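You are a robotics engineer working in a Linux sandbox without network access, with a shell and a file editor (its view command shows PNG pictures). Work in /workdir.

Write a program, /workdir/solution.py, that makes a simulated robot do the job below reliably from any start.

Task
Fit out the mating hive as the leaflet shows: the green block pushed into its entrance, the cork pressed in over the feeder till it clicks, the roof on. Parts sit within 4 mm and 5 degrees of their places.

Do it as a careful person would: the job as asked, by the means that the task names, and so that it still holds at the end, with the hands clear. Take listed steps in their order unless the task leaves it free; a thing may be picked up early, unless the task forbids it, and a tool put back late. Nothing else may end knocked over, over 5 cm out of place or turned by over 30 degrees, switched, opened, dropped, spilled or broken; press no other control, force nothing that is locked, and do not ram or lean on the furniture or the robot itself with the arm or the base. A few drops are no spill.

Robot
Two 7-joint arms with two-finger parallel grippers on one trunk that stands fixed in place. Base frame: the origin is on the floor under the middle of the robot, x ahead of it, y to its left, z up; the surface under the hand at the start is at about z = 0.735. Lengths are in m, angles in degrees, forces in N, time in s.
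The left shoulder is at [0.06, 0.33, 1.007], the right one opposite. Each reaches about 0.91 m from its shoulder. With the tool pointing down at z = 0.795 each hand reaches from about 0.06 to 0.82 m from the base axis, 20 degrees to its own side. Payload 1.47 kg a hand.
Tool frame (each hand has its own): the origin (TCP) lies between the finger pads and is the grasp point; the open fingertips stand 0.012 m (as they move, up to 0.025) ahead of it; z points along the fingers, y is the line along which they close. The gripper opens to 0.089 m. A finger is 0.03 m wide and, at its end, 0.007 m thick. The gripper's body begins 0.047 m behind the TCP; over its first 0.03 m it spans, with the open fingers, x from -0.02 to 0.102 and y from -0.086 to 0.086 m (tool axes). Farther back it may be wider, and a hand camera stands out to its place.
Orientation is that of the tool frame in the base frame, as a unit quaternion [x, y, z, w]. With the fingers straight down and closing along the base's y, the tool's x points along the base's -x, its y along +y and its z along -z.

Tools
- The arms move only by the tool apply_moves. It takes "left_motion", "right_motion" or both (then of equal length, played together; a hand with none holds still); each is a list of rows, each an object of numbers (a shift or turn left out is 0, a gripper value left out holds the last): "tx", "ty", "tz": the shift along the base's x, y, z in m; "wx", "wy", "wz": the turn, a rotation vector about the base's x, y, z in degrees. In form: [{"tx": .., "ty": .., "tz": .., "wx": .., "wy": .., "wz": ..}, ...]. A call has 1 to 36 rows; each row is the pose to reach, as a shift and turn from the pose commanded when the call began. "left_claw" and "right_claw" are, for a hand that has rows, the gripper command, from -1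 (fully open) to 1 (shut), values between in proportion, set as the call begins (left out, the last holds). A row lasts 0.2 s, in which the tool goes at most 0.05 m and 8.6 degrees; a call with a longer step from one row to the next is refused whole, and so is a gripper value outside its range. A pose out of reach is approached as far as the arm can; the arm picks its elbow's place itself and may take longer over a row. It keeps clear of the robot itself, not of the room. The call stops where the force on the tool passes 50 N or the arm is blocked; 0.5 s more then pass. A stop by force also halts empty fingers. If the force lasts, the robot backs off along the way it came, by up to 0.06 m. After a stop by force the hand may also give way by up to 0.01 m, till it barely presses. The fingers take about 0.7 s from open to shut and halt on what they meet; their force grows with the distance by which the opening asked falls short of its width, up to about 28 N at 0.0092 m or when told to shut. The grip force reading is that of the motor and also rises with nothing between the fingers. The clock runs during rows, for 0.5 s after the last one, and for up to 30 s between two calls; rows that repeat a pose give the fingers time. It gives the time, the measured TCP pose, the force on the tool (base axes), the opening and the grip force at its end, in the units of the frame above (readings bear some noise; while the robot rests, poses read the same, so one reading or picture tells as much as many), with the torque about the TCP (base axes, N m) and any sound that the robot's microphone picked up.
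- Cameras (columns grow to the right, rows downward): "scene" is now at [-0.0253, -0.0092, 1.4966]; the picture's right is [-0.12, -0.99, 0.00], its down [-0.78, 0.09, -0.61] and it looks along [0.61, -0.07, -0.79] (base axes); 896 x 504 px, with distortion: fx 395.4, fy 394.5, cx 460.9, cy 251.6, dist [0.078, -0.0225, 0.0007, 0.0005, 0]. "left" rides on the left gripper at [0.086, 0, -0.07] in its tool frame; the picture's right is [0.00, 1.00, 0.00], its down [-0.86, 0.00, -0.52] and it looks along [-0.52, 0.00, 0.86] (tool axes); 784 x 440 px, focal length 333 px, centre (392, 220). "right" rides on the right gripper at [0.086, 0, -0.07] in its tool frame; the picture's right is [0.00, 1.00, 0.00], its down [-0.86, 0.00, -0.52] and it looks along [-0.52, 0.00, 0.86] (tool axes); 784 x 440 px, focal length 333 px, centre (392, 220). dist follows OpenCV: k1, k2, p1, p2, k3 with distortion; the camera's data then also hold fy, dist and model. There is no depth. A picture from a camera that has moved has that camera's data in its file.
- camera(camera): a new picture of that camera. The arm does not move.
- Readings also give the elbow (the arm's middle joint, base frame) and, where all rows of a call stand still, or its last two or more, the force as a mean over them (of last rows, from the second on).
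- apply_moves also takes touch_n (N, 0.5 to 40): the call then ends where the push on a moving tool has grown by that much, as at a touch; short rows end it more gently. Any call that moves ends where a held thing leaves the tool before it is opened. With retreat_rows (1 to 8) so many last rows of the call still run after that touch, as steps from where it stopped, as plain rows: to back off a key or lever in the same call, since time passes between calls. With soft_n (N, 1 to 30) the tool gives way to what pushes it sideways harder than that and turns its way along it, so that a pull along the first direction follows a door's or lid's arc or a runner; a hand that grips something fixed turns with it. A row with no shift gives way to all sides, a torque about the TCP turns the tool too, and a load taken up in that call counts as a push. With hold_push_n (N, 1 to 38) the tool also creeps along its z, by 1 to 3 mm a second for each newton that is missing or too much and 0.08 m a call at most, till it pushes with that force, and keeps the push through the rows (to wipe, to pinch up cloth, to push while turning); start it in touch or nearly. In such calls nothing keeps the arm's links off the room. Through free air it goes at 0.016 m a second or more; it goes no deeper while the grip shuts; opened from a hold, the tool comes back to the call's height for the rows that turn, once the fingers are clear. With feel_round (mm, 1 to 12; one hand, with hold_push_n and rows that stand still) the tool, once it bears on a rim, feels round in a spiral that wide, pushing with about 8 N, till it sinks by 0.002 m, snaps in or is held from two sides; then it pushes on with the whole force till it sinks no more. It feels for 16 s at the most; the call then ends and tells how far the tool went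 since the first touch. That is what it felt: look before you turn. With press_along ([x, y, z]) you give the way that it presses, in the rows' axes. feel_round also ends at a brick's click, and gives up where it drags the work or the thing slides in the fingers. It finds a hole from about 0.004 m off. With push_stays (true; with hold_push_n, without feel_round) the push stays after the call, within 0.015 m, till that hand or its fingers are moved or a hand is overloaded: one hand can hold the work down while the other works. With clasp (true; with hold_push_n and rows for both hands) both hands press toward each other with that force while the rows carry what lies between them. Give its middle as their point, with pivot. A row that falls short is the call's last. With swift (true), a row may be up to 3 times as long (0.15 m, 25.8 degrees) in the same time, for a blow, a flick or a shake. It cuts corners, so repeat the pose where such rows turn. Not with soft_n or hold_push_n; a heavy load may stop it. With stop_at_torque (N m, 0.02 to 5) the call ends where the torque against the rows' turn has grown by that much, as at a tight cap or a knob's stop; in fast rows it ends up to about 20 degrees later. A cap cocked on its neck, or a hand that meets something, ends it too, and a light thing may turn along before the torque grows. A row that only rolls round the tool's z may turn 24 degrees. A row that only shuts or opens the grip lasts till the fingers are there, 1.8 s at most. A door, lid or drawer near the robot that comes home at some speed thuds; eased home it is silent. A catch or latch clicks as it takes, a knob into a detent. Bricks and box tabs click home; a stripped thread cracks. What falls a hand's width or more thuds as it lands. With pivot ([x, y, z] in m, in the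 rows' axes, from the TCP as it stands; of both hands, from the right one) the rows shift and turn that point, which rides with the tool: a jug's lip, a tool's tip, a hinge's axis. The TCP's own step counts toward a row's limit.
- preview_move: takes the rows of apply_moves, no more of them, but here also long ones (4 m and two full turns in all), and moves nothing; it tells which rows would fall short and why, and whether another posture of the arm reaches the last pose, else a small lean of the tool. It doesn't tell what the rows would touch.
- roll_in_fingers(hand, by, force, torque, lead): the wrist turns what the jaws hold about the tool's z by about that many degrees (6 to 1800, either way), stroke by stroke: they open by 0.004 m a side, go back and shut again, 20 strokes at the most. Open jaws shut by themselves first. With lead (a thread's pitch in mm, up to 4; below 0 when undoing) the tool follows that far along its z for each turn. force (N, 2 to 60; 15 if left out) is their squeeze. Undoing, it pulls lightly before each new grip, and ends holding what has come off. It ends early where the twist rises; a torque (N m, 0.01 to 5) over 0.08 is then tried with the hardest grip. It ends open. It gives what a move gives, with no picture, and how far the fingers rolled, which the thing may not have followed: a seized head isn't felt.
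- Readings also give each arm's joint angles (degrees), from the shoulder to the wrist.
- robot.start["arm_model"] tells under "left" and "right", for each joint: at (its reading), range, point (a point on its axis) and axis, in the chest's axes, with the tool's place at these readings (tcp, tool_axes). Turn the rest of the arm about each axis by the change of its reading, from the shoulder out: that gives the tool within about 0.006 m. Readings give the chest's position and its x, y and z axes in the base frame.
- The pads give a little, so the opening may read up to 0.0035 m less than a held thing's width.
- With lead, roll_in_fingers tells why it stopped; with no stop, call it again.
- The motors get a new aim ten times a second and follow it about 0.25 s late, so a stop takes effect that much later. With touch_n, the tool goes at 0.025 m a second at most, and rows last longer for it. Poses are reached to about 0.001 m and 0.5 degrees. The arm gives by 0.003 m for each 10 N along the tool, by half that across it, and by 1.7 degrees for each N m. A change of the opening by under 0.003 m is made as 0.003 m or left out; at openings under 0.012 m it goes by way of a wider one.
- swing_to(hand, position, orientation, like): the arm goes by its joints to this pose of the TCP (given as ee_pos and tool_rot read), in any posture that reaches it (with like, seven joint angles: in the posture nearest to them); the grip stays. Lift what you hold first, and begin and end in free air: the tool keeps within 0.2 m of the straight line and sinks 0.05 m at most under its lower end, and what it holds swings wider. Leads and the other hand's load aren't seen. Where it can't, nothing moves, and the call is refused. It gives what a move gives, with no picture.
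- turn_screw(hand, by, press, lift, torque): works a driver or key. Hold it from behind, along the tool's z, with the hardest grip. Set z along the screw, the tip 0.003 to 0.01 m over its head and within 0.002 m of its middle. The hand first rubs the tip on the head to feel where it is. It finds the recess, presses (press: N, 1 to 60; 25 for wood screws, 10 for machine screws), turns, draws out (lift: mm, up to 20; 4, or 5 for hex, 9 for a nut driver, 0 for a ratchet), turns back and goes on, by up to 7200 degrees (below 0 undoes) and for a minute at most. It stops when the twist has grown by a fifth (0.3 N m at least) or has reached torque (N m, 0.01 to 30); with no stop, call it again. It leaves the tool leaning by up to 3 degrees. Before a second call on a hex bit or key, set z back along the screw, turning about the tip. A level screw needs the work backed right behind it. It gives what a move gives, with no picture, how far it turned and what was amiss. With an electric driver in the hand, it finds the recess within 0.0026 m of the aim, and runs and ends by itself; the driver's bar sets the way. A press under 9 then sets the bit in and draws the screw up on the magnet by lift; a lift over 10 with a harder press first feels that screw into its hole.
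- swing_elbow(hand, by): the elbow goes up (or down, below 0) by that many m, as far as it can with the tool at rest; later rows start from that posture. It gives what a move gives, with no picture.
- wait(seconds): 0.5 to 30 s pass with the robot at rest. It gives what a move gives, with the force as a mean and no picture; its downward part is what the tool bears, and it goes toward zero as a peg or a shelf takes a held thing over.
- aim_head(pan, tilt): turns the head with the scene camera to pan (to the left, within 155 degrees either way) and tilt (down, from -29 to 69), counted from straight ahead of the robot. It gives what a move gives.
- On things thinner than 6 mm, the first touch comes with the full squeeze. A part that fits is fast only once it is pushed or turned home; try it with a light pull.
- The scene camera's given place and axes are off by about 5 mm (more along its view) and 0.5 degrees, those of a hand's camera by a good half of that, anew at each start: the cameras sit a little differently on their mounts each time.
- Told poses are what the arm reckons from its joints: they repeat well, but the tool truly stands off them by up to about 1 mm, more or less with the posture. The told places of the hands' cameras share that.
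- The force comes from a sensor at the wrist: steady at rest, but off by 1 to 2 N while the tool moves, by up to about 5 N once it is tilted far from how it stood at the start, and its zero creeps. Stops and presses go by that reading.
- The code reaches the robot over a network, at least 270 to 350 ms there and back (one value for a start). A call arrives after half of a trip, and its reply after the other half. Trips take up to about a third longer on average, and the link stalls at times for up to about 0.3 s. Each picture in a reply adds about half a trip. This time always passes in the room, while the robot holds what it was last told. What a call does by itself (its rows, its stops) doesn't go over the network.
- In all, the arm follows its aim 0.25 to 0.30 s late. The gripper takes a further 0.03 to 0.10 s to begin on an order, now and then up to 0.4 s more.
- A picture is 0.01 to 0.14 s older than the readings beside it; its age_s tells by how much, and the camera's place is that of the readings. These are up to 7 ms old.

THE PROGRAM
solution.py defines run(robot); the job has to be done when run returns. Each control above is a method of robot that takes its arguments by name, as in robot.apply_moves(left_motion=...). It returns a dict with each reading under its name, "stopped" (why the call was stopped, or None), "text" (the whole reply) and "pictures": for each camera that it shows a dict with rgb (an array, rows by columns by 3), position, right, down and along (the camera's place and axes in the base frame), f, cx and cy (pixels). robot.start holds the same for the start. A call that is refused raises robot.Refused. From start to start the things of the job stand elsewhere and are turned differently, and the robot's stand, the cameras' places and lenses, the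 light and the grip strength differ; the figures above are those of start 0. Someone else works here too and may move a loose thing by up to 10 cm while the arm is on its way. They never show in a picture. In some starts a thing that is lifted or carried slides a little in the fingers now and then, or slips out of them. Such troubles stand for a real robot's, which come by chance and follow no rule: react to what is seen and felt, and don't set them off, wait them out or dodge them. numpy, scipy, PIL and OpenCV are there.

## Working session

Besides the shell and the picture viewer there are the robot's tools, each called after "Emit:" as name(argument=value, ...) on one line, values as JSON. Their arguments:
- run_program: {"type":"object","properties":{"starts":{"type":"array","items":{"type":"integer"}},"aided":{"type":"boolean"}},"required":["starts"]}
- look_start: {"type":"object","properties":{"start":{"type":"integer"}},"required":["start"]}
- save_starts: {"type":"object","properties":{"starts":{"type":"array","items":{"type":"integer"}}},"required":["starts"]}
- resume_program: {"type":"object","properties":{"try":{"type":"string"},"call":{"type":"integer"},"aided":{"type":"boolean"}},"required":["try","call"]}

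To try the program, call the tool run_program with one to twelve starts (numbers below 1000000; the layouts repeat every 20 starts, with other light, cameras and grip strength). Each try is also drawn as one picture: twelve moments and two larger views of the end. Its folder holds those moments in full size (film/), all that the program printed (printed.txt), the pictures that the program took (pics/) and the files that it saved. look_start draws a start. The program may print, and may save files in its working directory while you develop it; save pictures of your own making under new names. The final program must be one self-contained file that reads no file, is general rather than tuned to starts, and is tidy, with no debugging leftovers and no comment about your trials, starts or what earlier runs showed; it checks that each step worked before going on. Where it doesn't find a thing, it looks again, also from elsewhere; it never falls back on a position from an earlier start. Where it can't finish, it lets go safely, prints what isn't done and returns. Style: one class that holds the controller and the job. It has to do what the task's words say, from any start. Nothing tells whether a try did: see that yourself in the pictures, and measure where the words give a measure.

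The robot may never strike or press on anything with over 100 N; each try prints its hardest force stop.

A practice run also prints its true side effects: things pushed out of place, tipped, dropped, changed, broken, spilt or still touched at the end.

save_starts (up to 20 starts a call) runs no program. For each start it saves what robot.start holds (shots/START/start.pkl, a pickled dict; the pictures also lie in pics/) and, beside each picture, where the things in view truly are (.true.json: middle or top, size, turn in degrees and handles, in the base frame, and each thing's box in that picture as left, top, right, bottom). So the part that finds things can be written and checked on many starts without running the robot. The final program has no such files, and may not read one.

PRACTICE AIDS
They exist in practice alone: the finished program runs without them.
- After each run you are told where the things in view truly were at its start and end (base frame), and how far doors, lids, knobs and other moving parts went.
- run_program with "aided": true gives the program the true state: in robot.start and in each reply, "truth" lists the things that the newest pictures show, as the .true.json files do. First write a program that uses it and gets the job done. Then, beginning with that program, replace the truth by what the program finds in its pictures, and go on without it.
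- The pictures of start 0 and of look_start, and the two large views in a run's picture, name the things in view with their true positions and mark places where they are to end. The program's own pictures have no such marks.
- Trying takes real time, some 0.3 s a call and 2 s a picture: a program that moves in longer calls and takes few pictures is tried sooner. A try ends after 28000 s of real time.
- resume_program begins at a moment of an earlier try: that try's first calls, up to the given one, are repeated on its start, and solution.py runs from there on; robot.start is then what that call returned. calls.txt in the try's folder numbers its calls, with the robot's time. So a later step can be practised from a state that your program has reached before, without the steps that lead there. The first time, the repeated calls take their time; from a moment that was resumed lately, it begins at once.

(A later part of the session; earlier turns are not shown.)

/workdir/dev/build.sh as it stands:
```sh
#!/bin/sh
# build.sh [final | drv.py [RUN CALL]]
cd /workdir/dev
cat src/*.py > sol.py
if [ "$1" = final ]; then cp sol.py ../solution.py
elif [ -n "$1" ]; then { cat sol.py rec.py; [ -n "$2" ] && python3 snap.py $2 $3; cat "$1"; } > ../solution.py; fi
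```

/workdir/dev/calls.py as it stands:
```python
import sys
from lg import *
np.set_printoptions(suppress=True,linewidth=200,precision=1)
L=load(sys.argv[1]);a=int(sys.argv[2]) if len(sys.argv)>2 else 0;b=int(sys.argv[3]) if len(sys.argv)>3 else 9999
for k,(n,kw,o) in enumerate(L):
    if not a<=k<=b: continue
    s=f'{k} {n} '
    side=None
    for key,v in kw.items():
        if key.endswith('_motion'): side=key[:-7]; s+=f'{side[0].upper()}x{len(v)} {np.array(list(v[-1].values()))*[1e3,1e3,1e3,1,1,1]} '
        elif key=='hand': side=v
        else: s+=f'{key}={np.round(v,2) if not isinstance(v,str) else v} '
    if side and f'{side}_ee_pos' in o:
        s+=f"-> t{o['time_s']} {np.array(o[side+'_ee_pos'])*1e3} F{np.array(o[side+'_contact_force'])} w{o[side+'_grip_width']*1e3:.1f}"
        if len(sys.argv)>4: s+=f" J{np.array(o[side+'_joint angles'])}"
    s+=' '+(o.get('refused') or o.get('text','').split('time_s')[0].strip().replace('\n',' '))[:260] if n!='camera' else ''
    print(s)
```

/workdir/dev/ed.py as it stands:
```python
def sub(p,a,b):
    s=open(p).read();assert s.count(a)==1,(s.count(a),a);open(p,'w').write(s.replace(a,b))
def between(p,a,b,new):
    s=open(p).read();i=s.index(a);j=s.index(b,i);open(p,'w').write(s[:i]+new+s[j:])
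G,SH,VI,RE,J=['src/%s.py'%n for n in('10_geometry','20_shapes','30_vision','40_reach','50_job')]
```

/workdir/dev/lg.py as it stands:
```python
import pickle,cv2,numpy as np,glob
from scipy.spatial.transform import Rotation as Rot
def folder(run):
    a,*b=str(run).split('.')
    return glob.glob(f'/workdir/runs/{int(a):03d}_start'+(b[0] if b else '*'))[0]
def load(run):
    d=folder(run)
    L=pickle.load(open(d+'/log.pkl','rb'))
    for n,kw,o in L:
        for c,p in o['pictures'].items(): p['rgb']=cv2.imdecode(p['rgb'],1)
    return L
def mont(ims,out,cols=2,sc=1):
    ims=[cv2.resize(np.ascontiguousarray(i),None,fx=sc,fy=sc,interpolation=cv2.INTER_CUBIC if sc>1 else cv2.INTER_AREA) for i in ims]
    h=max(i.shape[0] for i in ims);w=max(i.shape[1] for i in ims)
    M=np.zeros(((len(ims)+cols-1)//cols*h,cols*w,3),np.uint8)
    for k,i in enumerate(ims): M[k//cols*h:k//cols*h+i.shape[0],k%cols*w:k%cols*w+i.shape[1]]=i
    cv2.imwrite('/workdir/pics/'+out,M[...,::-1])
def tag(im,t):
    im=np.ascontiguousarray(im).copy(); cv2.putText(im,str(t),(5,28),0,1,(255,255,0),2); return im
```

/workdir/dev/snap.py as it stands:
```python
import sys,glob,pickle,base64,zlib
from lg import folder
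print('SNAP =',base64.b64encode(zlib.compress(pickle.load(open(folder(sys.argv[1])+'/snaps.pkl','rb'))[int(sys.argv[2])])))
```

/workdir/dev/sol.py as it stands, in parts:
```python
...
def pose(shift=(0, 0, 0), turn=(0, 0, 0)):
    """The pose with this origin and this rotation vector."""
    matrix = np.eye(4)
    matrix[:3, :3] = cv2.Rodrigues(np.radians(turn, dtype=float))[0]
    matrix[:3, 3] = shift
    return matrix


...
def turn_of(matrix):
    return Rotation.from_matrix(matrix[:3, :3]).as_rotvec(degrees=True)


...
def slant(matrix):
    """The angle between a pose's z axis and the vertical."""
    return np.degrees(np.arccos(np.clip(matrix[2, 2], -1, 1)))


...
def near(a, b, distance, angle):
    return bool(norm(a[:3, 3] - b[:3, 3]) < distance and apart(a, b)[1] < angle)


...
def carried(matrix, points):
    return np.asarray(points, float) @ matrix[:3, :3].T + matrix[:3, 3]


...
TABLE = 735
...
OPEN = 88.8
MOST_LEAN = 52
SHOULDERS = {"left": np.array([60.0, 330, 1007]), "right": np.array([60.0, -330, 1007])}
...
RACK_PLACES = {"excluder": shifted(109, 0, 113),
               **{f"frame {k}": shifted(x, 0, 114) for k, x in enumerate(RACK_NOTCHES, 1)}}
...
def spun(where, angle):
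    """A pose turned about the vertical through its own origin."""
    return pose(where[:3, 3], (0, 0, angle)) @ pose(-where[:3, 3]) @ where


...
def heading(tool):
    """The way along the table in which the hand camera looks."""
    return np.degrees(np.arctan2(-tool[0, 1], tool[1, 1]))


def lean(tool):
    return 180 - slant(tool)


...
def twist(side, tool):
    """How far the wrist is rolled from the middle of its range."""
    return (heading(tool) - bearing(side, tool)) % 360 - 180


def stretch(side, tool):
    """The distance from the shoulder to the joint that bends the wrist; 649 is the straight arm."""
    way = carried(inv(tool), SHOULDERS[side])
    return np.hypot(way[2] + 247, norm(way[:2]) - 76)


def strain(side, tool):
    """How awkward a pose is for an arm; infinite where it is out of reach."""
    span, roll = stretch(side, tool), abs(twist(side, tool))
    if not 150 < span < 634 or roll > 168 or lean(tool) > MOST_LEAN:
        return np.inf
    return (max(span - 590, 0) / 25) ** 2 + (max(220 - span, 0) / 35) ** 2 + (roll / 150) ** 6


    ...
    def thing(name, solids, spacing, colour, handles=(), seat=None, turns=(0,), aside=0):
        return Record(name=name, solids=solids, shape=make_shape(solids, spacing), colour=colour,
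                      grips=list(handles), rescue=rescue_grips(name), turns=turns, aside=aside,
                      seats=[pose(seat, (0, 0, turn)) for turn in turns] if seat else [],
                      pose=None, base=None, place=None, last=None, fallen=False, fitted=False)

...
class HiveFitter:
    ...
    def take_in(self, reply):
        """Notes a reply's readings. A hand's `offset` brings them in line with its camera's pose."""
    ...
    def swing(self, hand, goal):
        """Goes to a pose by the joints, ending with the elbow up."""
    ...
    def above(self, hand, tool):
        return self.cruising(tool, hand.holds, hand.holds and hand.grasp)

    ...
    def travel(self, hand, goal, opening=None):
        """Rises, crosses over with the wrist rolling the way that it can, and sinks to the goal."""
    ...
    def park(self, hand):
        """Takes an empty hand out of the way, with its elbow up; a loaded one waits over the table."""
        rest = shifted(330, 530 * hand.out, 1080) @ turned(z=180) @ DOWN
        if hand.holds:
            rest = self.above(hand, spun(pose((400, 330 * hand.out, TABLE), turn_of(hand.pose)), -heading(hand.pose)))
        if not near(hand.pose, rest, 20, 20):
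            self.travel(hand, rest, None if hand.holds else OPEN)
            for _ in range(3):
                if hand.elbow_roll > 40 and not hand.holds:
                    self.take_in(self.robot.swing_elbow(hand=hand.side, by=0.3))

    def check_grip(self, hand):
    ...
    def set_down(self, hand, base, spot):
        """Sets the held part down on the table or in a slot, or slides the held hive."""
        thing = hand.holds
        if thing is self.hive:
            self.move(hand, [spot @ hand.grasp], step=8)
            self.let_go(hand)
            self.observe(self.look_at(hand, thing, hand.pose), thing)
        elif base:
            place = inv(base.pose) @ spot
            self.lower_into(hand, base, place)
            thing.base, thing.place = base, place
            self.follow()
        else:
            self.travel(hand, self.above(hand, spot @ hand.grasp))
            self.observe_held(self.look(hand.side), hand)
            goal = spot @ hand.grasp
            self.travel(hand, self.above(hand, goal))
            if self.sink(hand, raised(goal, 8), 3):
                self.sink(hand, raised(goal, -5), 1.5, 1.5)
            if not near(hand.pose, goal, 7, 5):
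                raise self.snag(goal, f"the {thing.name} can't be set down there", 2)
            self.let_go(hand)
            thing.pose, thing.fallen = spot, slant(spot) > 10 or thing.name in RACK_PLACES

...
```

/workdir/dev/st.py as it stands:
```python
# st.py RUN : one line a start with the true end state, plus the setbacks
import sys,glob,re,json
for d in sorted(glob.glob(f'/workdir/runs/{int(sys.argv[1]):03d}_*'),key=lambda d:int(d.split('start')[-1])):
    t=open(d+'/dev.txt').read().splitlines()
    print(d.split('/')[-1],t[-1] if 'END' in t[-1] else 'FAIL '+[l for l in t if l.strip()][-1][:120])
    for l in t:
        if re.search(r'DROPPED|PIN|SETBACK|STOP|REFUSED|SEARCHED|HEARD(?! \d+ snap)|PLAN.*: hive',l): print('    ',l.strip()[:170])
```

```bash
cd /workdir/dev; ls /workdir/runs/017_start14; cat > e.py <<'E'
from ed import *
sub(J,'''            rest = self.above(hand, spun(pose((400, 330 * hand.out, TABLE), turn_of(hand.pose)), -heading(hand.pose)))
        if not near(hand.pose, rest, 20, 20):
            self.travel(hand, rest, None if hand.holds else OPEN)
            for _ in range(3):
                if hand.elbow_roll > 40 and not hand.holds:
                    self.take_in(self.robot.swing_elbow(hand=hand.side, by=0.3))
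''','''            rest = pose((420, 330 * hand.out, TABLE), turn_of(hand.pose))
            rest = self.above(hand, spun(rest, 180 - heading(rest)))
        if not near(hand.pose, rest, 20, 20):
            self.travel(hand, rest, None if hand.holds else OPEN)
        if hand.elbow_roll > 40 and not hand.holds:
            self.swing(hand, rest)
''')
sub(J,"thing.pose, thing.fallen = spot, slant(spot) > 10 or thing.name in RACK_PLACES","thing.pose, thing.fallen = spot, thing.name in RACK_PLACES or bool(slant(spot) > 10)")
sub(RE,'''    span, roll = stretch(side, tool), abs(twist(side, tool))
    if not 150 < span < 634 or roll > 168 or lean(tool) > MOST_LEAN:
''','''    span, roll, wrist = stretch(side, tool), abs(twist(side, tool)), carried(tool, (0, 0, -247))
    cramped = wrist[0] < 85 or norm(wrist[:2] - SHOULDERS[side][:2] * (1, -1)) < 225
    if not 150 < span < 634 or roll > 168 or lean(tool) > MOST_LEAN or cramped:
''')
E
python3 e.py; ./build.sh drv.py; tail -c 1500 /workdir/runs/017_start14/dev.txt; cat /workdir/runs/017_start14/calls.txt | tail -3
```

```text
calls.txt
dev.txt
film
film.png
log.pkl
pics
printed.txt
snaps.pkl
solution.py
0 | -0.0 -0.3 -0.1] w18.0 err -0.6 1.0 0.1 yaw -0.1 tilt 0
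   198 t486 obs hive moved 0.4 0.0 sh 0.53 col 0.74 n 337 err -0.9 1.6 0.3 yaw -0.3 tilt 0
   201 t493 let go at [0.5 -0.6 118.2 | -0.0 -0.2 0.1] [-0.4 -0.5 -0.6]
   206 t500 inspect [0.3 -0.8 117.4 | 0.1 -0.2 0.1] err -0.4 0.2 0.5 yaw -0.1 tilt 0 | hive err -0.7 1.5 1.0 yaw -0.2 tilt 0
206 t500 PLAN cork : cork left lean 0 cost 0.8  cpu 1
   209 t512 obs cork moved 1.7 2.5 sh 0.74 col 0.93 n 64 err 0.7 -0.1 -0.0 yaw -8.1 tilt 0
   212 t523 took w29.6 [ 0.1 -0.2 -0.2]
   215 t528 held [-0.4 0.0 2.6 | -0.0 -0.3 0.0] w28.7 err -0.7 -0.0 0.2 yaw -4.9 tilt 1
   215 t528 obs hive moved 1.2 0.0 sh 0.78 col 0.96 n 212 err -0.4 0.7 0.3 yaw -0.1 tilt 0
   218 t534 let go at [77.1 -0.4 119.3 | 0.9 0.3 -120.2] [-0.5 -0.2  0.5]
   223 t540 inspect [78.0 -0.7 118.5 | 0.3 -0.0 -119.9] err -0.6 0.4 -1.4 yaw -5.0 tilt 0 | hive err -0.5 0.2 0.1 yaw -0.1 tilt 0
   HEARD 230 snap
231 t556 PLAN roof : roof right lean 0 cost 0.4  cpu 0
   234 t564 obs roof moved 1.3 0.0 sh 0.97 col 0.97 n 206 err 0.2 0.9 0.9 yaw -0.1 tilt 0
   237 t573 took w18.0 [-1.7  0.2 -0.2]
   240 t580 held [0.1 0.0 4.9 | 0.1 -0.1 0.0] w18.0 err -0.2 0.7 0.1 yaw -0.1 tilt 0
   240 t580 obs hive moved 1.4 0.1 sh 0.64 col 0.95 n 181 err -0.4 1.5 0.6 yaw -0.3 tilt 0
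   244 t590 let go at [0.4 0.4 112.1 | 0.1 -0.1 0.1] [-0.5  0.2 -2.2]
   249 t597 inspect [0.5 0.6 111.9 | 0.1 0.1 0.1] err -0.4 1.8 0.5 yaw -0.2 tilt 0 | hive err -0.4 1.5 0.6 yaw -0.3 tilt 0
250 t603 END
248 596.6 s apply_moves
249 597.0 s camera
250 603.2 s apply_moves
```

Emit:
run_program(starts=[20,26,21,22,23,24,25,30,31,32,36,38], aided=true)

```text
start 20: the program ran to its end; ended at 759 s after 296 calls; force stops 0; side effects: none; picture: runs/020_start20/film.png
truly, at the start (base frame, m): hive box middle [0.609, -0.225, 0.798], turned -85.0 degrees; wax frame middle [0.63, 0.144, 0.801], turned -90.0 degrees; wax frame middle [0.63, 0.102, 0.801], turned -90.0 degrees; wax frame middle [0.63, 0.06, 0.801], turned -90.0 degrees; wax frame middle [0.63, 0.018, 0.801], turned -90.0 degrees; queen excluder middle [0.63, -0.028, 0.796], turned -90.0 degrees; feeder tub middle [0.418, 0.251, 0.786], turned -99.0 degrees; entrance block middle [0.578, 0.287, 0.746], turned 90.0 degrees; crown board middle [0.42, -0.288, 0.747], turned -85.0 degrees; hive roof middle [0.623, -0.528, 0.776], turned 73.0 degrees; cork middle [0.374, -0.068, 0.747], turned 85.0 degrees
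truly, at the end (base frame, m): hive box middle [0.631, -0.224, 0.798], turned -88.0 degrees; wax frame middle [0.648, -0.14, 0.803], turned -88.0 degrees; wax frame middle [0.649, -0.175, 0.803], turned -88.0 degrees; wax frame middle [0.65, -0.208, 0.803], turned -88.0 degrees; wax frame middle [0.652, -0.243, 0.803], turned -88.0 degrees; queen excluder middle [0.653, -0.267, 0.798], turned -88.0 degrees; feeder tub middle [0.654, -0.3, 0.798], turned 92.0 degrees; entrance block middle [0.578, -0.192, 0.758], turned -88.0 degrees; crown board middle [0.422, -0.33, 0.747], turned 180.0 degrees; hive roof middle [0.623, -0.528, 0.776], turned 73.0 degrees; cork middle [0.374, -0.068, 0.747], turned 85.0 degrees
Stopped: there is no room to fit the board. Not fitted: board, cork, roof.

start 26: the program ran to its end; ended at 844 s after 316 calls; force stops 0; side effects: none; picture: runs/020_start26/film.png
truly, at the start (base frame, m): hive box middle [0.476, -0.322, 0.798], turned -76.0 degrees; wax frame middle [0.48, 0.094, 0.801], turned -90.0 degrees; wax frame middle [0.48, 0.052, 0.801], turned -90.0 degrees; wax frame middle [0.48, 0.01, 0.801], turned -90.0 degrees; wax frame middle [0.48, -0.032, 0.801], turned -90.0 degrees; queen excluder middle [0.48, -0.078, 0.796], turned -90.0 degrees; feeder tub middle [0.353, 0.215, 0.786], turned -171.0 degrees; entrance block middle [0.35, -0.082, 0.746], turned -176.0 degrees; crown board middle [0.273, -0.274, 0.747], turned -84.0 degrees; hive roof middle [0.531, -0.655, 0.776], turned -108.0 degrees; cork middle [0.371, 0.006, 0.747], turned 129.0 degrees; hive leaflet middle [0.732, -0.211, 0.868], turned -92.0 degrees
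truly, at the end (base frame, m): hive box middle [0.49, -0.262, 0.798], turned -76.0 degrees; feeder tub middle [0.528, -0.332, 0.798], turned -76.0 degrees; entrance block middle [0.431, -0.24, 0.758], turned -76.0 degrees; crown board middle [0.51, -0.257, 0.865], turned -76.0 degrees; hive roof middle [0.51, -0.258, 0.888], turned 104.0 degrees; cork middle [0.529, -0.332, 0.865], turned 137.0 degrees

start 21: the program ran to its end; ended at 503 s after 215 calls; force stops 0; side effects: none; picture: runs/020_start21/film.png
truly, at the start (base frame, m): hive box middle [0.518, -0.163, 0.798], turned -97.0 degrees; wax frame middle [0.53, 0.244, 0.801], turned -90.0 degrees; wax frame middle [0.53, 0.202, 0.801], turned -90.0 degrees; wax frame middle [0.53, 0.16, 0.801], turned -90.0 degrees; wax frame middle [0.53, 0.118, 0.801], turned -90.0 degrees; queen excluder middle [0.53, 0.072, 0.796], turned -90.0 degrees; feeder tub middle [0.375, 0.103, 0.786], turned -157.0 degrees; entrance block middle [0.565, 0.006, 0.746], turned -20.0 degrees; crown board middle [0.332, -0.162, 0.747], turned -95.0 degrees; hive roof middle [0.484, -0.431, 0.776], turned 0.0 degrees; cork middle [0.45, 0.001, 0.747], turned 114.0 degrees; hive leaflet middle [0.742, -0.068, 0.868], turned -90.0 degrees
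truly, at the end (base frame, m): hive box middle [0.495, -0.184, 0.798], turned -111.0 degrees; wax frame middle [0.53, 0.244, 0.801], turned -90.0 degrees; wax frame middle [0.53, 0.202, 0.801], turned -90.0 degrees; wax frame middle [0.53, 0.16, 0.801], turned -90.0 degrees; wax frame middle [0.53, 0.118, 0.801], turned -90.0 degrees; queen excluder middle [0.515, -0.181, 0.764], turned -16.0 degrees; feeder tub middle [0.375, 0.103, 0.786], turned -157.0 degrees; entrance block middle [0.457, -0.132, 0.758], turned -107.0 degrees; crown board middle [0.332, -0.162, 0.747], turned -95.0 degrees; hive roof middle [0.484, -0.431, 0.776], turned 0.0 degrees; cork middle [0.45, 0.001, 0.747], turned 114.0 degrees
Stopped: there is no room to fit the excluder. Not fitted: excluder, feeder, frame 1, frame 2, frame 3, frame 4, board, cork, roof.

start 22: the program ran to its end; ended at 762 s after 320 calls; force stops 0; side effects: none; picture: runs/020_start22/film.png
truly, at the start (base frame, m): hive box middle [0.568, -0.154, 0.798], turned 98.0 degrees; wax frame middle [0.58, 0.294, 0.801], turned -90.0 degrees; wax frame middle [0.58, 0.252, 0.801], turned -90.0 degrees; wax frame middle [0.58, 0.21, 0.801], turned -90.0 degrees; wax frame middle [0.58, 0.168, 0.801], turned -90.0 degrees; queen excluder middle [0.58, 0.122, 0.796], turned -90.0 degrees; feeder tub middle [0.368, 0.252, 0.786], turned -90.0 degrees; entrance block middle [0.356, 0.132, 0.746], turned -27.0 degrees; crown board middle [0.365, -0.084, 0.747], turned -92.0 degrees; hive roof middle [0.49, -0.459, 0.776], turned 17.0 degrees; cork middle [0.625, 0.034, 0.747], turned -79.0 degrees
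truly, at the end (base frame, m): hive box middle [0.567, -0.155, 0.798], turned 98.0 degrees; crown board middle [0.547, -0.158, 0.865], turned 98.0 degrees; hive roof middle [0.549, -0.157, 0.888], turned 98.0 degrees; cork middle [0.537, -0.082, 0.865], turned -154.0 degrees

start 23: the program ran to its end; ended at 707 s after 296 calls; force stops 0; side effects: none; picture: runs/020_start23/film.png
truly, at the start (base frame, m): hive box middle [0.582, -0.171, 0.798], turned -83.0 degrees; wax frame middle [0.58, 0.194, 0.801], turned -90.0 degrees; wax frame middle [0.58, 0.152, 0.801], turned -90.0 degrees; wax frame middle [0.58, 0.11, 0.801], turned -90.0 degrees; wax frame middle [0.58, 0.068, 0.801], turned -90.0 degrees; queen excluder middle [0.58, 0.022, 0.796], turned -90.0 degrees; feeder tub middle [0.468, 0.241, 0.786], turned 167.0 degrees; entrance block middle [0.39, 0.087, 0.746], turned -145.0 degrees; crown board middle [0.393, -0.124, 0.747], turned -83.0 degrees; hive roof middle [0.508, -0.503, 0.776], turned -148.0 degrees; cork middle [0.686, 0.141, 0.747], turned 53.0 degrees; hive leaflet middle [0.804, -0.226, 0.868], turned -92.0 degrees
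truly, at the end (base frame, m): hive box middle [0.583, -0.17, 0.798], turned -83.0 degrees; entrance block middle [0.527, -0.142, 0.758], turned -83.0 degrees; crown board middle [0.602, -0.167, 0.869], turned -83.0 degrees; hive roof middle [0.603, -0.169, 0.888], turned -83.0 degrees; cork middle [0.612, -0.243, 0.867], turned -90.0 degrees

start 24: the program ran to its end; ended at 570 s after 256 calls; force stops 0; side effects: none; picture: runs/020_start24/film.png
truly, at the start (base frame, m): hive box middle [0.578, -0.254, 0.798], turned -99.0 degrees; wax frame middle [0.58, 0.144, 0.801], turned -90.0 degrees; wax frame middle [0.58, 0.102, 0.801], turned -90.0 degrees; wax frame middle [0.58, 0.06, 0.801], turned -90.0 degrees; wax frame middle [0.58, 0.018, 0.801], turned -90.0 degrees; queen excluder middle [0.58, -0.028, 0.796], turned -90.0 degrees; feeder tub middle [0.416, 0.128, 0.786], turned 85.0 degrees; entrance block middle [0.588, 0.249, 0.746], turned 63.0 degrees; crown board middle [0.382, -0.272, 0.747], turned -93.0 degrees; hive roof middle [0.573, -0.568, 0.776], turned -162.0 degrees; cork middle [0.352, -0.081, 0.747], turned -178.0 degrees
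truly, at the end (base frame, m): hive box middle [0.581, -0.254, 0.798], turned -99.0 degrees; wax frame middle [0.615, -0.175, 0.803], turned -100.0 degrees; entrance block middle [0.536, -0.212, 0.758], turned -99.0 degrees; crown board middle [0.6, -0.257, 0.865], turned -100.0 degrees; hive roof middle [0.6, -0.256, 0.888], turned 80.0 degrees; cork middle [0.587, -0.333, 0.865], turned -163.0 degrees

start 25: the program ran to its end; ended at 576 s after 242 calls; force stops 0; side effects: none; picture: runs/020_start25/film.png
truly, at the start (base frame, m): hive box middle [0.438, -0.157, 0.798], turned -92.0 degrees; wax frame middle [0.48, 0.244, 0.801], turned -90.0 degrees; wax frame middle [0.48, 0.202, 0.801], turned -90.0 degrees; wax frame middle [0.48, 0.16, 0.801], turned -90.0 degrees; wax frame middle [0.48, 0.118, 0.801], turned -90.0 degrees; queen excluder middle [0.48, 0.072, 0.796], turned -90.0 degrees; feeder tub middle [0.273, 0.12, 0.786], turned 111.0 degrees; entrance block middle [0.377, 0.031, 0.746], turned 115.0 degrees; crown board middle [0.257, -0.184, 0.747], turned -89.0 degrees; hive roof middle [0.46, -0.528, 0.776], turned -4.0 degrees; cork middle [0.573, -0.048, 0.747], turned 161.0 degrees; hive leaflet middle [0.73, -0.12, 0.868], turned -89.0 degrees
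truly, at the end (base frame, m): hive box middle [0.441, -0.157, 0.798], turned -92.0 degrees; entrance block middle [0.391, -0.12, 0.758], turned -92.0 degrees; crown board middle [0.461, -0.158, 0.865], turned -92.0 degrees; hive roof middle [0.46, -0.156, 0.888], turned 88.0 degrees; cork middle [0.459, -0.235, 0.865], turned 161.0 degrees

start 30: the program ran to its end; ended at 541 s after 226 calls; force stops 0; side effects: none; picture: runs/020_start30/film.png
truly, at the start (base frame, m): hive box middle [0.489, -0.18, 0.798], turned -94.0 degrees; wax frame middle [0.48, 0.194, 0.801], turned -90.0 degrees; wax frame middle [0.48, 0.152, 0.801], turned -90.0 degrees; wax frame middle [0.48, 0.11, 0.801], turned -90.0 degrees; wax frame middle [0.48, 0.068, 0.801], turned -90.0 degrees; queen excluder middle [0.48, 0.022, 0.796], turned -90.0 degrees; feeder tub middle [0.298, 0.225, 0.786], turned -1.0 degrees; entrance block middle [0.327, 0.076, 0.746], turned 157.0 degrees; crown board middle [0.289, -0.204, 0.747], turned -102.0 degrees; hive roof middle [0.418, -0.461, 0.776], turned 6.0 degrees; cork middle [0.333, -0.052, 0.747], turned -156.0 degrees; hive leaflet middle [0.728, -0.137, 0.868], turned -94.0 degrees
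truly, at the end (base frame, m): hive box middle [0.491, -0.181, 0.798], turned -94.0 degrees; feeder tub middle [0.506, -0.257, 0.798], turned 85.0 degrees; entrance block middle [0.443, -0.143, 0.758], turned -94.0 degrees; crown board middle [0.512, -0.182, 0.865], turned -94.0 degrees; hive roof middle [0.512, -0.181, 0.888], turned 86.0 degrees; cork middle [0.506, -0.258, 0.865], turned 170.0 degrees

start 31: the program ran to its end; ended at 762 s after 258 calls; force stops 0; side effects: none; picture: runs/020_start31/film.png
truly, at the start (base frame, m): hive box middle [0.556, -0.23, 0.798], turned 91.0 degrees; wax frame middle [0.58, 0.144, 0.801], turned -90.0 degrees; wax frame middle [0.58, 0.102, 0.801], turned -90.0 degrees; wax frame middle [0.58, 0.06, 0.801], turned -90.0 degrees; wax frame middle [0.58, 0.018, 0.801], turned -90.0 degrees; queen excluder middle [0.58, -0.028, 0.796], turned -90.0 degrees; feeder tub middle [0.446, 0.212, 0.786], turned 45.0 degrees; entrance block middle [0.437, 0.089, 0.746], turned 148.0 degrees; crown board middle [0.385, -0.26, 0.747], turned -92.0 degrees; hive roof middle [0.521, -0.559, 0.776], turned -133.0 degrees; cork middle [0.46, 0.017, 0.747], turned 174.0 degrees
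truly, at the end (base frame, m): hive box middle [0.536, -0.231, 0.798], turned 89.0 degrees; wax frame middle [0.58, 0.144, 0.801], turned -90.0 degrees; wax frame middle [0.577, 0.071, 0.847], turned 88.0 degrees; wax frame middle [0.515, -0.279, 0.803], turned -91.0 degrees; wax frame middle [0.515, -0.313, 0.803], turned -92.0 degrees; queen excluder middle [0.518, -0.184, 0.798], turned -91.0 degrees; feeder tub middle [0.518, -0.152, 0.798], turned 88.0 degrees; entrance block middle [0.587, -0.266, 0.758], turned 89.0 degrees; crown board middle [0.385, -0.26, 0.747], turned -92.0 degrees; hive roof middle [0.521, -0.559, 0.776], turned -133.0 degrees; cork middle [0.46, 0.017, 0.747], turned 174.0 degrees
Stopped: there is no room to fit the frame 3. Not fitted: frame 3, frame 4, board, cork, roof.

start 32: the program ran to its end; ended at 603 s after 248 calls; force stops 0; side effects: none; picture: runs/020_start32/film.png
truly, at the start (base frame, m): hive box middle [0.475, -0.211, 0.798], turned -82.0 degrees; wax frame middle [0.48, 0.144, 0.801], turned -90.0 degrees; wax frame middle [0.48, 0.102, 0.801], turned -90.0 degrees; wax frame middle [0.48, 0.06, 0.801], turned -90.0 degrees; wax frame middle [0.48, 0.018, 0.801], turned -90.0 degrees; queen excluder middle [0.48, -0.028, 0.796], turned -90.0 degrees; feeder tub middle [0.268, 0.162, 0.786], turned -93.0 degrees; entrance block middle [0.265, -0.01, 0.746], turned 175.0 degrees; crown board middle [0.273, -0.265, 0.747], turned -95.0 degrees; hive roof middle [0.436, -0.66, 0.776], turned 1.0 degrees; cork middle [0.341, 0.044, 0.747], turned 6.0 degrees; hive leaflet middle [0.716, -0.216, 0.868], turned -87.0 degrees
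truly, at the end (base frame, m): hive box middle [0.476, -0.211, 0.798], turned -82.0 degrees; feeder tub middle [0.507, -0.285, 0.798], turned 99.0 degrees; entrance block middle [0.42, -0.184, 0.758], turned -82.0 degrees; crown board middle [0.496, -0.208, 0.865], turned -81.0 degrees; hive roof middle [0.495, -0.207, 0.888], turned -82.0 degrees; cork middle [0.508, -0.285, 0.865], turned -49.0 degrees

start 36: the program ran to its end; ended at 684 s after 295 calls; force stops 0; side effects: none; picture: runs/020_start36/film.png
truly, at the start (base frame, m): hive box middle [0.577, -0.115, 0.798], turned -180.0 degrees; wax frame middle [0.58, 0.194, 0.801], turned -90.0 degrees; wax frame middle [0.58, 0.152, 0.801], turned -90.0 degrees; wax frame middle [0.58, 0.11, 0.801], turned -90.0 degrees; wax frame middle [0.58, 0.068, 0.801], turned -90.0 degrees; queen excluder middle [0.58, 0.022, 0.796], turned -90.0 degrees; feeder tub middle [0.407, 0.288, 0.786], turned -8.0 degrees; entrance block middle [0.499, 0.283, 0.746], turned 11.0 degrees; crown board middle [0.36, -0.193, 0.747], turned -91.0 degrees; hive roof middle [0.538, -0.484, 0.776], turned 78.0 degrees; cork middle [0.473, 0.168, 0.747], turned -89.0 degrees
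truly, at the end (base frame, m): hive box middle [0.588, -0.168, 0.798], turned 152.0 degrees; wax frame middle [0.592, -0.194, 0.803], turned -28.0 degrees; wax frame middle [0.621, -0.208, 0.803], turned -28.0 degrees; wax frame middle [0.652, -0.225, 0.803], turned -28.0 degrees; queen excluder middle [0.538, -0.164, 0.798], turned -28.0 degrees; feeder tub middle [0.511, -0.151, 0.798], turned -28.0 degrees; entrance block middle [0.643, -0.139, 0.758], turned 152.0 degrees; crown board middle [0.579, -0.185, 0.865], turned 152.0 degrees; hive roof middle [0.58, -0.186, 0.888], turned 152.0 degrees; cork middle [0.511, -0.149, 0.865], turned -76.0 degrees

start 38: the program ran to its end; ended at 744 s after 304 calls; force stops 0; side effects: none; picture: runs/020_start38/film.png
truly, at the start (base frame, m): hive box middle [0.46, -0.132, 0.798], turned -89.0 degrees; wax frame middle [0.48, 0.194, 0.801], turned -90.0 degrees; wax frame middle [0.48, 0.152, 0.801], turned -90.0 degrees; wax frame middle [0.48, 0.11, 0.801], turned -90.0 degrees; wax frame middle [0.48, 0.068, 0.801], turned -90.0 degrees; queen excluder middle [0.48, 0.022, 0.796], turned -90.0 degrees; feeder tub middle [0.268, 0.187, 0.786], turned -138.0 degrees; entrance block middle [0.528, 0.275, 0.746], turned 138.0 degrees; crown board middle [0.268, -0.184, 0.747], turned -91.0 degrees; hive roof middle [0.453, -0.491, 0.776], turned 41.0 degrees; cork middle [0.344, 0.022, 0.747], turned 95.0 degrees
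truly, at the end (base frame, m): hive box middle [0.465, -0.133, 0.798], turned -89.0 degrees; entrance block middle [0.413, -0.099, 0.758], turned -89.0 degrees; crown board middle [0.485, -0.132, 0.865], turned -89.0 degrees; hive roof middle [0.484, -0.133, 0.888], turned -89.0 degrees; cork middle [0.487, -0.209, 0.865], turned 16.0 degrees
```

```bash
cd /workdir/dev; python3 st.py 20 | cut -c1-190
```

```text
020_start20 FAIL 296 t759 GAVE UP
     !! SETBACK 211 the board doesn't go into its place
     !! SETBACK 218 there is no room to fit the board
     !! SETBACK 224 there is no room to fit the board
     !! SETBACK 230 there is no room to fit the board
     242 t559 PIN cork [376.9 -60.4 785. ] None cpu 8
     252 t600 PIN cork [377.  -65.2 785. ] [374.5 -67.9 732.2 | 1.7 -2.3 140.7] slant 2 err 0.6 -0.3 -2.8 yaw -4.3 tilt 0 cpu 8
     !! SETBACK 252 there is no room to fit the board
     264 t641 PIN cork [377.9 -60.3 785. ] [374.1 -68.2 732.5 | -3.2 0.8 -171.9] slant 2 err 0.5 -0.3 -2.5 yaw 3.0 tilt 0 cpu 7
     !! SETBACK 264 there is no room to fit the board
     277 t685 PIN cork [376.3 -57.6 785. ] [374.6 -68.6 732.4 | 0.3 0.4 149.2] slant 0 err 0.6 -0.5 -2.6 yaw 4.2 tilt 0 cpu 7
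     !! SETBACK 277 there is no room to fit the board
     289 t728 PIN cork [378.3 -61.4 785. ] [374.4 -67.9 732.1 | 1.1 0.7 3.6] slant 1 err 0.5 -0.1 -2.9 yaw -1.4 tilt 0 cpu 7
     !! SETBACK 289 there is no room to fit the board
020_start21 FAIL 215 t503 GAVE UP
     14 t33 PLAN block : hive right lean 0 cost 0.2 to [512.1 -189.3 734.6 | 0.0 0.0 -110.8] cpu 15
     !! SETBACK 103 the excluder doesn't go into its place
     !! SETBACK 149 the excluder doesn't go into its place
     STOP 151 stopped in row 13 (right hand): the held thing left the tool; the commanded pose is now the measured one
     !! SETBACK 151 the excluder slipped out of the fingers
     169 t371 PIN excluder [ 515.3 -182.1  785. ] [530.0 -130.6 764.3 | -73.3 -75.3 -92.4] slant 90 err 1.4 0.7 0.1 yaw 1.3 tilt 90 cpu 9
     !! SETBACK 169 there is no room to fit the excluder
     !! SETBACK 181 there is no room to fit the excluder
     !! SETBACK 192 there is no room to fit the excluder
     !! SETBACK 203 there is no room to fit the excluder
     !! SETBACK 214 there is no room to fit the excluder
020_start22 320 t762 END
     !! SETBACK 39 the block can't be lined up
     !! SETBACK 198 the frame 3 doesn't sit right
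     216 t520 PIN frame 3 [ 548.8 -184.5  785. ] [549.7 -174.5 850.9 | 0.1 0.0 97.8] slant 0 err -0.3 -1.5 -0.1 yaw -0.2 tilt 0 cpu 13
020_start23 296 t707 END
     HEARD 260 thud
     STOP 260 stopped in row 8 (right hand): the held thing left the tool; the commanded pose is now the measured one
     !! SETBACK 260 the roof slipped out of the fingers
     277 t654 PIN roof [ 515.8 -508.5  785. ] [515.0 -504.5 735.1 | -0.1 0.4 -142.3] slant 0 err 0.1 -1.7 0.1 yaw -0.3 tilt 0 cpu 7
020_start24 256 t570 END
020_start25 242 t575 END
     !! SETBACK 38 the fingers missed the block
020_start26 316 t844 END
     14 t33 PLAN block : hive right lean 0 cost 0.2 to [496.0 -318.5 734.9 | -0.0 -0.0 -62.4] cpu 6
     16 t68 obs hive moved 61.4 0.7 SEARCHED err 0.3 0.1 -0.3 yaw 0.3 tilt 0
     STOP 58 stopped in row 5 (right hand): the held thing left the tool; the commanded pose is now the measured one
     !! SETBACK 58 the excluder slipped out of the fingers
     75 t228 PIN excluder [477.4 -67.4 785. ] [481.4 -77.1 847.7 | 0.1 -0.1 89.6] slant 0 err 0.4 -0.1 0.2 yaw -0.4 tilt 0 cpu 10
     STOP 118 stopped in row 6 (right hand): the held thing left the tool; the commanded pose is now the measured one
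     !! SETBACK 118 the frame 1 slipped out of the fingers
     135 t379 PIN frame 1 [ 500.5 -208.6  785. ] [509.9 -257.0 865.6 | 69.0 -62.4 84.3] slant 82 err 0.3 -0.2 -0.7 yaw -0.7 tilt 83 cpu 12
     STOP 147 stopped in row 27 (right hand): the held thing left the tool; the commanded pose is now the measured one
     !! SETBACK 147 the frame 1 slipped out of the fingers
     165 t468 PIN frame 1 [ 324.8 -132.   785. ] [330.4 -179.9 749.7 | 63.8 67.1 -69.4] slant 85 err 0.1 -1.1 -0.3 yaw -1.7 tilt 85 cpu 7
020_start30 226 t541 END
020_start31 FAIL 258 t762 GAVE UP
     !! SETBACK 38 the block can't be lined up
     STOP 171 stopped in row 5 (right hand): the held thing left the tool; the commanded pose is now the measured one
     !! SETBACK 171 the frame 3 slipped out of the fingers
     189 t450 PIN frame 3 [578.1  71.5 785. ] [608.6 37.1 835.4 | 110.1 -63.5 95.9] slant 103 err -0.3 0.2 -0.4 yaw 0.2 tilt 103 cpu 11
     !! SETBACK 189 there is no room to fit the frame 3
     !! SETBACK 202 there is no room to fit the frame 3
     !! SETBACK 213 there is no room to fit the frame 3
     !! SETBACK 224 there is no room to fit the frame 3
     !! SETBACK 235 there is no room to fit the frame 3
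     !! SETBACK 246 there is no room to fit the frame 3
     !! SETBACK 257 there is no room to fit the frame 3
020_start32 248 t603 END
     !! SETBACK 22 the fingers missed the block
     STOP 154 stopped in row 5 (left hand): the held thing left the tool; the commanded pose is now the measured one
     !! SETBACK 154 the frame 4 slipped out of the fingers
     172 t425 PIN frame 4 [481.4 144.7 785. ] [482.8 144.2 848.9 | 0.0 0.1 -88.9] slant 0 err -0.2 0.3 -0.1 yaw 0.1 tilt 0 cpu 9
020_start36 295 t684 END
     14 t33 PLAN block : hive right lean 0 cost 0.2 to [577.3 -183.4 735.4 | -0.0 -0.0 152.2] cpu 20
     !! SETBACK 34 the fingers missed the block
020_start38 304 t744 END
     STOP 45 stopped in row 5 (right hand): the held thing left the tool; the commanded pose is now the measured one
     !! SETBACK 45 the excluder slipped out of the fingers
     63 t186 PIN excluder [478.    1.5 785. ] [482.1 14.1 848.1 | 3.7 -3.8 90.0] slant 5 err 0.2 -0.6 0.7 yaw 0.1 tilt 5 cpu 9
     STOP 172 stopped in row 18 (left hand): the held thing left the tool; the commanded pose is now the measured one
     !! SETBACK 172 the frame 4 slipped out of the fingers
     189 t464 PIN frame 4 [489.9 -79.4 785. ] [483.7 -53.6 863.7 | 1.9 3.1 93.7] slant 3 err 0.0 -0.3 -0.2 yaw -0.3 tilt 3 cpu 11
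     STOP 269 stopped in row 5 (right hand): the held thing left the tool; the commanded pose is now the measured one
     !! SETBACK 269 the roof slipped out of the fingers
     287 t694 PIN roof [ 450.  -491.2  785. ] [447.1 -493.7 735.0 | 0.1 -0.2 41.8] slant 0 err 1.0 -0.8 0.0 yaw -0.2 tilt 0 cpu 7
```

```bash
cd /workdir/dev; grep -n -A40 "PLAN board" /workdir/runs/020_start20/dev.txt | head -48 | cut -c1-200; python3 calls.py 20.20 178 213 | cut -c1-200
```

```text
66:170 t404 PLAN board : board right lean 0 cost 0.7  cpu 0
67-   172 t411 obs board moved 0.6 0.1 sh 0.98 col 0.86 n 277 err 0.4 0.0 0.9 yaw 0.2 tilt 0
68-   175 t421 took w18.0 [-0.8 -0.5  1.5]
69-   178 t426 held [-0.1 0.0 0.6 | -0.1 0.0 0.1] w18.0 err -0.2 -1.0 1.0 yaw 0.7 tilt 0
70-   178 t426 obs hive moved 0.4 0.1 sh 0.72 col 0.72 n 394 err -0.2 -0.4 1.7 yaw 0.7 tilt 0
71-   184 t436 held [-0.1 -0.1 0.0 | 0.0 0.0 -0.0] w18.0 err -0.9 -0.4 1.5 yaw -0.3 tilt 0
72-   184 t436 obs hive moved 0.3 0.0 sh 0.72 col 0.75 n 407 err -0.1 -0.1 1.6 yaw 0.8 tilt 0
73-   190 t446 held [0.8 0.2 -0.1 | 0.0 0.7 -0.0] w18.0 err -0.9 0.1 0.6 yaw -0.3 tilt 1
74-   190 t446 obs hive moved 0.3 0.0 sh 0.72 col 0.81 n 402 err -0.2 -0.4 1.8 yaw 0.8 tilt 0
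75-   196 t456 held [-0.7 -0.0 -0.0 | -0.4 -0.2 0.1] w18.0 err -0.1 -0.4 1.0 yaw 0.7 tilt 1
76-   196 t456 obs hive moved 0.4 0.0 sh 0.70 col 0.77 n 368 err -0.5 -0.2 1.8 yaw 0.8 tilt 0
77-   202 t466 held [-0.0 -0.3 -0.1 | 0.2 -0.0 -0.0] w18.0 err -0.5 -1.0 1.4 yaw -0.1 tilt 0
78-   202 t466 obs hive moved 0.3 0.0 sh 0.73 col 0.79 n 399 err -0.3 -0.4 1.7 yaw 0.9 tilt 0
79-   208 t476 held [-0.4 0.0 -0.1 | 0.5 0.0 -0.0] w18.0 err -0.9 -0.9 0.8 yaw -0.1 tilt 1
80-   208 t476 obs hive moved 0.4 0.0 sh 0.72 col 0.81 n 391 err -0.6 -0.6 1.7 yaw 0.8 tilt 0
81-!! SETBACK 211 the board doesn't go into its place
82-218 t495 survey cpu 3 hive err -2.4 2.5 0.5 yaw 0.3 tilt 0; rack no truth; leaflet no truth; board err -1.4 -0.0 0.8 yaw -0.1 tilt 0; cork err 0.5 3.6 -0.1 yaw -4.2 tilt 0; roof err 1.1 -0.9 0.0 ya
83-!! SETBACK 218 there is no room to fit the board
84-224 t510 survey cpu 4 hive err -2.0 1.0 -0.4 yaw 0.3 tilt 0; rack no truth; leaflet no truth; board err -1.5 -0.0 0.8 yaw -0.1 tilt 0; cork err 0.2 2.8 -0.1 yaw -2.0 tilt 0; roof err 1.1 -0.9 0.0 y
85-!! SETBACK 224 there is no room to fit the board
86-230 t524 survey cpu 2 hive err -2.4 1.4 -1.1 yaw 0.3 tilt 0; rack no truth; leaflet no truth; board err -1.6 -0.0 0.7 yaw -0.1 tilt 0; cork err 0.0 3.4 -0.1 yaw -4.7 tilt 0; roof err 1.1 -0.9 0.0 y
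87-!! SETBACK 230 there is no room to fit the board
88-   242 t559 PIN cork [376.9 -60.4 785. ] None cpu 8
89-   252 t600 PIN cork [377.  -65.2 785. ] [374.5 -67.9 732.2 | 1.7 -2.3 140.7] slant 2 err 0.6 -0.3 -2.8 yaw -4.3 tilt 0 cpu 8
90-252 t600 survey cpu 38 hive err 0.2 -3.8 -1.1 yaw 0.2 tilt 0; rack no truth; leaflet no truth; board err -1.4 -0.0 0.8 yaw -0.1 tilt 0; cork err 0.6 -0.3 -2.8 yaw -4.3 tilt 0; roof err 1.1 -0.9 0.0
91-!! SETBACK 252 there is no room to fit the board
92-   264 t641 PIN cork [377.9 -60.3 785. ] [374.1 -68.2 732.5 | -3.2 0.8 -171.9] slant 2 err 0.5 -0.3 -2.5 yaw 3.0 tilt 0 cpu 7
93-264 t641 survey cpu 15 hive err 0.1 -3.8 -0.8 yaw 0.1 tilt 0; rack no truth; leaflet no truth; board err -1.5 -0.0 0.8 yaw -0.1 tilt 0; cork err 0.5 -0.3 -2.5 yaw 3.0 tilt 0; roof err 1.1 -0.9 0.0 
94-!! SETBACK 264 there is no room to fit the board
95-   277 t685 PIN cork [376.3 -57.6 785. ] [374.6 -68.6 732.4 | 0.3 0.4 149.2] slant 0 err 0.6 -0.5 -2.6 yaw 4.2 tilt 0 cpu 7
96-277 t685 survey cpu 16 hive err -0.1 -3.5 -0.3 yaw 0.0 tilt 0; rack no truth; leaflet no truth; board err -1.5 -0.0 0.8 yaw -0.1 tilt 1; cork err 0.6 -0.5 -2.6 yaw 4.2 tilt 0; roof err 1.1 -0.9 0.0
97-!! SETBACK 277 there is no room to fit the board
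98-   289 t728 PIN cork [378.3 -61.4 785. ] [374.4 -67.9 732.1 | 1.1 0.7 3.6] slant 1 err 0.5 -0.1 -2.9 yaw -1.4 tilt 0 cpu 7
99-289 t728 survey cpu 18 hive err -0.6 -2.6 -0.4 yaw 0.0 tilt 0; rack no truth; leaflet no truth; board err -1.5 -0.0 0.8 yaw -0.1 tilt 1; cork err 0.5 -0.1 -2.9 yaw -1.4 tilt 0; roof err 1.1 -0.9 0.
100-!! SETBACK 289 there is no room to fit the board
101-   290 t743 let go at [96.0 -233.5 2.7 | 0.4 -0.6 -92.0] [-0.7  0.3 -1.1]
102-296 t759 GAVE UP
178 camera camera=right 
179 apply_moves Rx3 [89.5  4.6  0.6 -0.   0.1  0.1] -> t428.9 [ 650.5 -224.1  912.7] F[-0.1  0.  -0.7] w18.0 
180 apply_moves Rx1 [ 0.   0.   0.6  0.  -0.   0. ] -> t430.0 [ 650.3 -224.2  912.4] F[-0.3  0.3 -1.1] w18.0 
181 apply_moves touch_n=3.5 Rx9 [  0.    0.  -29.4   0.   -0.    0. ] -> t432.2 [ 650.4 -223.8  895.8] F[0.  0.2 0. ] w18.0 
182 apply_moves Rx1 [ 0.   0.  16.3  0.  -0.   0. ] -> t434.1 [ 651.4 -223.3  911.3] F[-0.3 -0.1 -1. ] w18.0 
183 apply_moves Rx3 [-89.9  -4.4   0.    0.   -0.    0. ] -> t436.3 [ 561.  -227.5  911.6] F[-0.1  0.1 -1.2] w18.0 
184 camera camera=right 
185 apply_moves Rx3 [90.   4.4 -0.4  0.  -0.  -0. ] -> t440.0 [ 650.8 -223.3  911.4] F[-0.1  0.1 -1.2] w18.0 
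186 apply_moves Rx1 [ 0.   0.  -0.3  0.   0.  -0. ] -> t441.1 [ 650.9 -223.3  911.4] F[ 0.   0.1 -1.2] w18.0 
187 apply_moves touch_n=3.5 Rx9 [  0.    0.  -28.6   0.    0.   -0. ] -> t443.5 [ 650.7 -223.2  893.9] F[-0.4  0.6 -0.8] w18.0 
188 apply_moves Rx1 [ 0.   0.  17.8  0.   0.  -0. ] -> t444.6 [ 650.  -224.   911.1] F[-0.2  0.2 -1.4] w18.0 
189 apply_moves Rx3 [-89.9  -4.3   0.    0.    0.   -0. ] -> t446.1 [ 560.3 -227.6  911.5] F[-0.2  0.3 -0.9] w18.0 
190 camera camera=right 
191 apply_moves Rx3 [90.1  3.8 -0.1 -0.7 -0.1  0. ] -> t449.1 [ 650.2 -223.8  911.2] F[-0.2  0.1 -1.5] w18.0 
192 apply_moves Rx1 [ 1.2  0.1 -0.4 -0.  -0.  -0. ] -> t450.1 [ 651.7 -224.3  911.9] F[-0.4  0.2 -1.1] w18.0 
193 apply_moves touch_n=3.5 Rx9 [  0.    0.  -28.5  -0.   -0.   -0. ] -> t452.6 [ 652.4 -223.4  894.5] F[-0.2  0.4 -1.4] w18.0 
194 apply_moves Rx1 [ 0.   0.  17.1 -0.  -0.  -0. ] -> t453.8 [ 651.7 -223.1  911.8] F[-0.1 -0.2 -0.7] w18.0 
195 apply_moves Rx3 [-91.1  -4.4   0.   -0.    0.    0. ] -> t456.0 [ 561.5 -228.2  910.9] F[-0.3  0.3 -1.1] w18.0 
196 camera camera=right 
197 apply_moves Rx3 [89.2  5.   0.2  0.2  0.4  0.1] -> t460.3 [ 651.  -223.4  910.7] F[-0.1  0.1 -1.3] w18.0 
198 apply_moves Rx1 [-1.2 -0.1 -1.1  0.  -0.  -0. ] -> t461.3 [ 649.8 -224.   910.2] F[-0.2  0.1 -1. ] w18.0 
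199 apply_moves touch_n=3.5 Rx8 [  0.    0.  -27.8   0.   -0.   -0. ] -> t463.5 [ 649.8 -223.5  895.4] F[-0.3  0.1 -1.3] w18.0 
200 apply_moves Rx1 [ 0.   0.  16.4  0.  -0.  -0. ] -> t464.6 [ 649.2 -223.8  911.1] F[ 0.   0.4 -1.4] w18.0 
201 apply_moves Rx3 [-88.7  -4.4   0.3   0.    0.   -0. ] -> t466.0 [ 560.2 -228.   912. ] F[-0.2  0.2 -1.6] w18.0 
202 camera camera=right 
203 apply_moves Rx3 [90.   4.1 -0.6  0.1 -0.2  0. ] -> t469.7 [ 650.7 -223.6  911.6] F[-0.4  0.1 -1.3] w18.0 
204 apply_moves Rx1 [ 0.1 -1.2  0.1  0.  -0.  -0. ] -> t470.8 [ 650.5 -225.   912.6] F[-0.2  0.2 -1.5] w18.0 
205 apply_moves touch_n=3.5 Rx9 [  0.    0.  -29.1   0.   -0.   -0. ] -> t473.1 [ 650.2 -224.7  894.3] F[ 0.   0.4 -1.3] w18.0 
206 apply_moves Rx1 [ 0.   0.  17.2  0.  -0.  -0. ] -> t474.2 [ 649.7 -225.3  911.7] F[-0.4  0.2 -1.4] w18.0 
207 apply_moves Rx3 [-89.9  -3.3   0.    0.    0.    0. ] -> t476.5 [ 561.9 -228.1  912. ] F[-0.2  0.1 -1.1] w18.0 
208 camera camera=right 
209 apply_moves Rx3 [90.5  5.1  0.6  0.  -0.5 -0. ] -> t479.5 [ 651.3 -222.9  913. ] F[-0.4  0.3 -1. ] w18.0 
210 apply_moves Rx1 [-0.1  1.2  0.9  0.   0.  -0. ] -> t480.6 [ 651.6 -222.   913.3] F[-0.5 -0.1 -1.2] w18.0 
211 apply_moves touch_n=3.5 Rx9 [  0.   0. -30.   0.   0.  -0.] -> t483.0 [ 652.2 -221.9  895.3] F[-0.2  0.   0. ] w18.0 
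212 apply_moves Rx1 [ 0.   0.  16.8  0.   0.  -0. ] -> t484.2 [ 651.6 -221.4  911.9] F[ 0.   0.4 -0.9] w18.0 
213 apply_moves Rx14 [-230.2 -107.8   -0.    -0.1   -0.   -92.8] -> t487.9 [ 421.5 -329.7  911.9] F[ 0.1  0.1 -1.1] w18.0 
```

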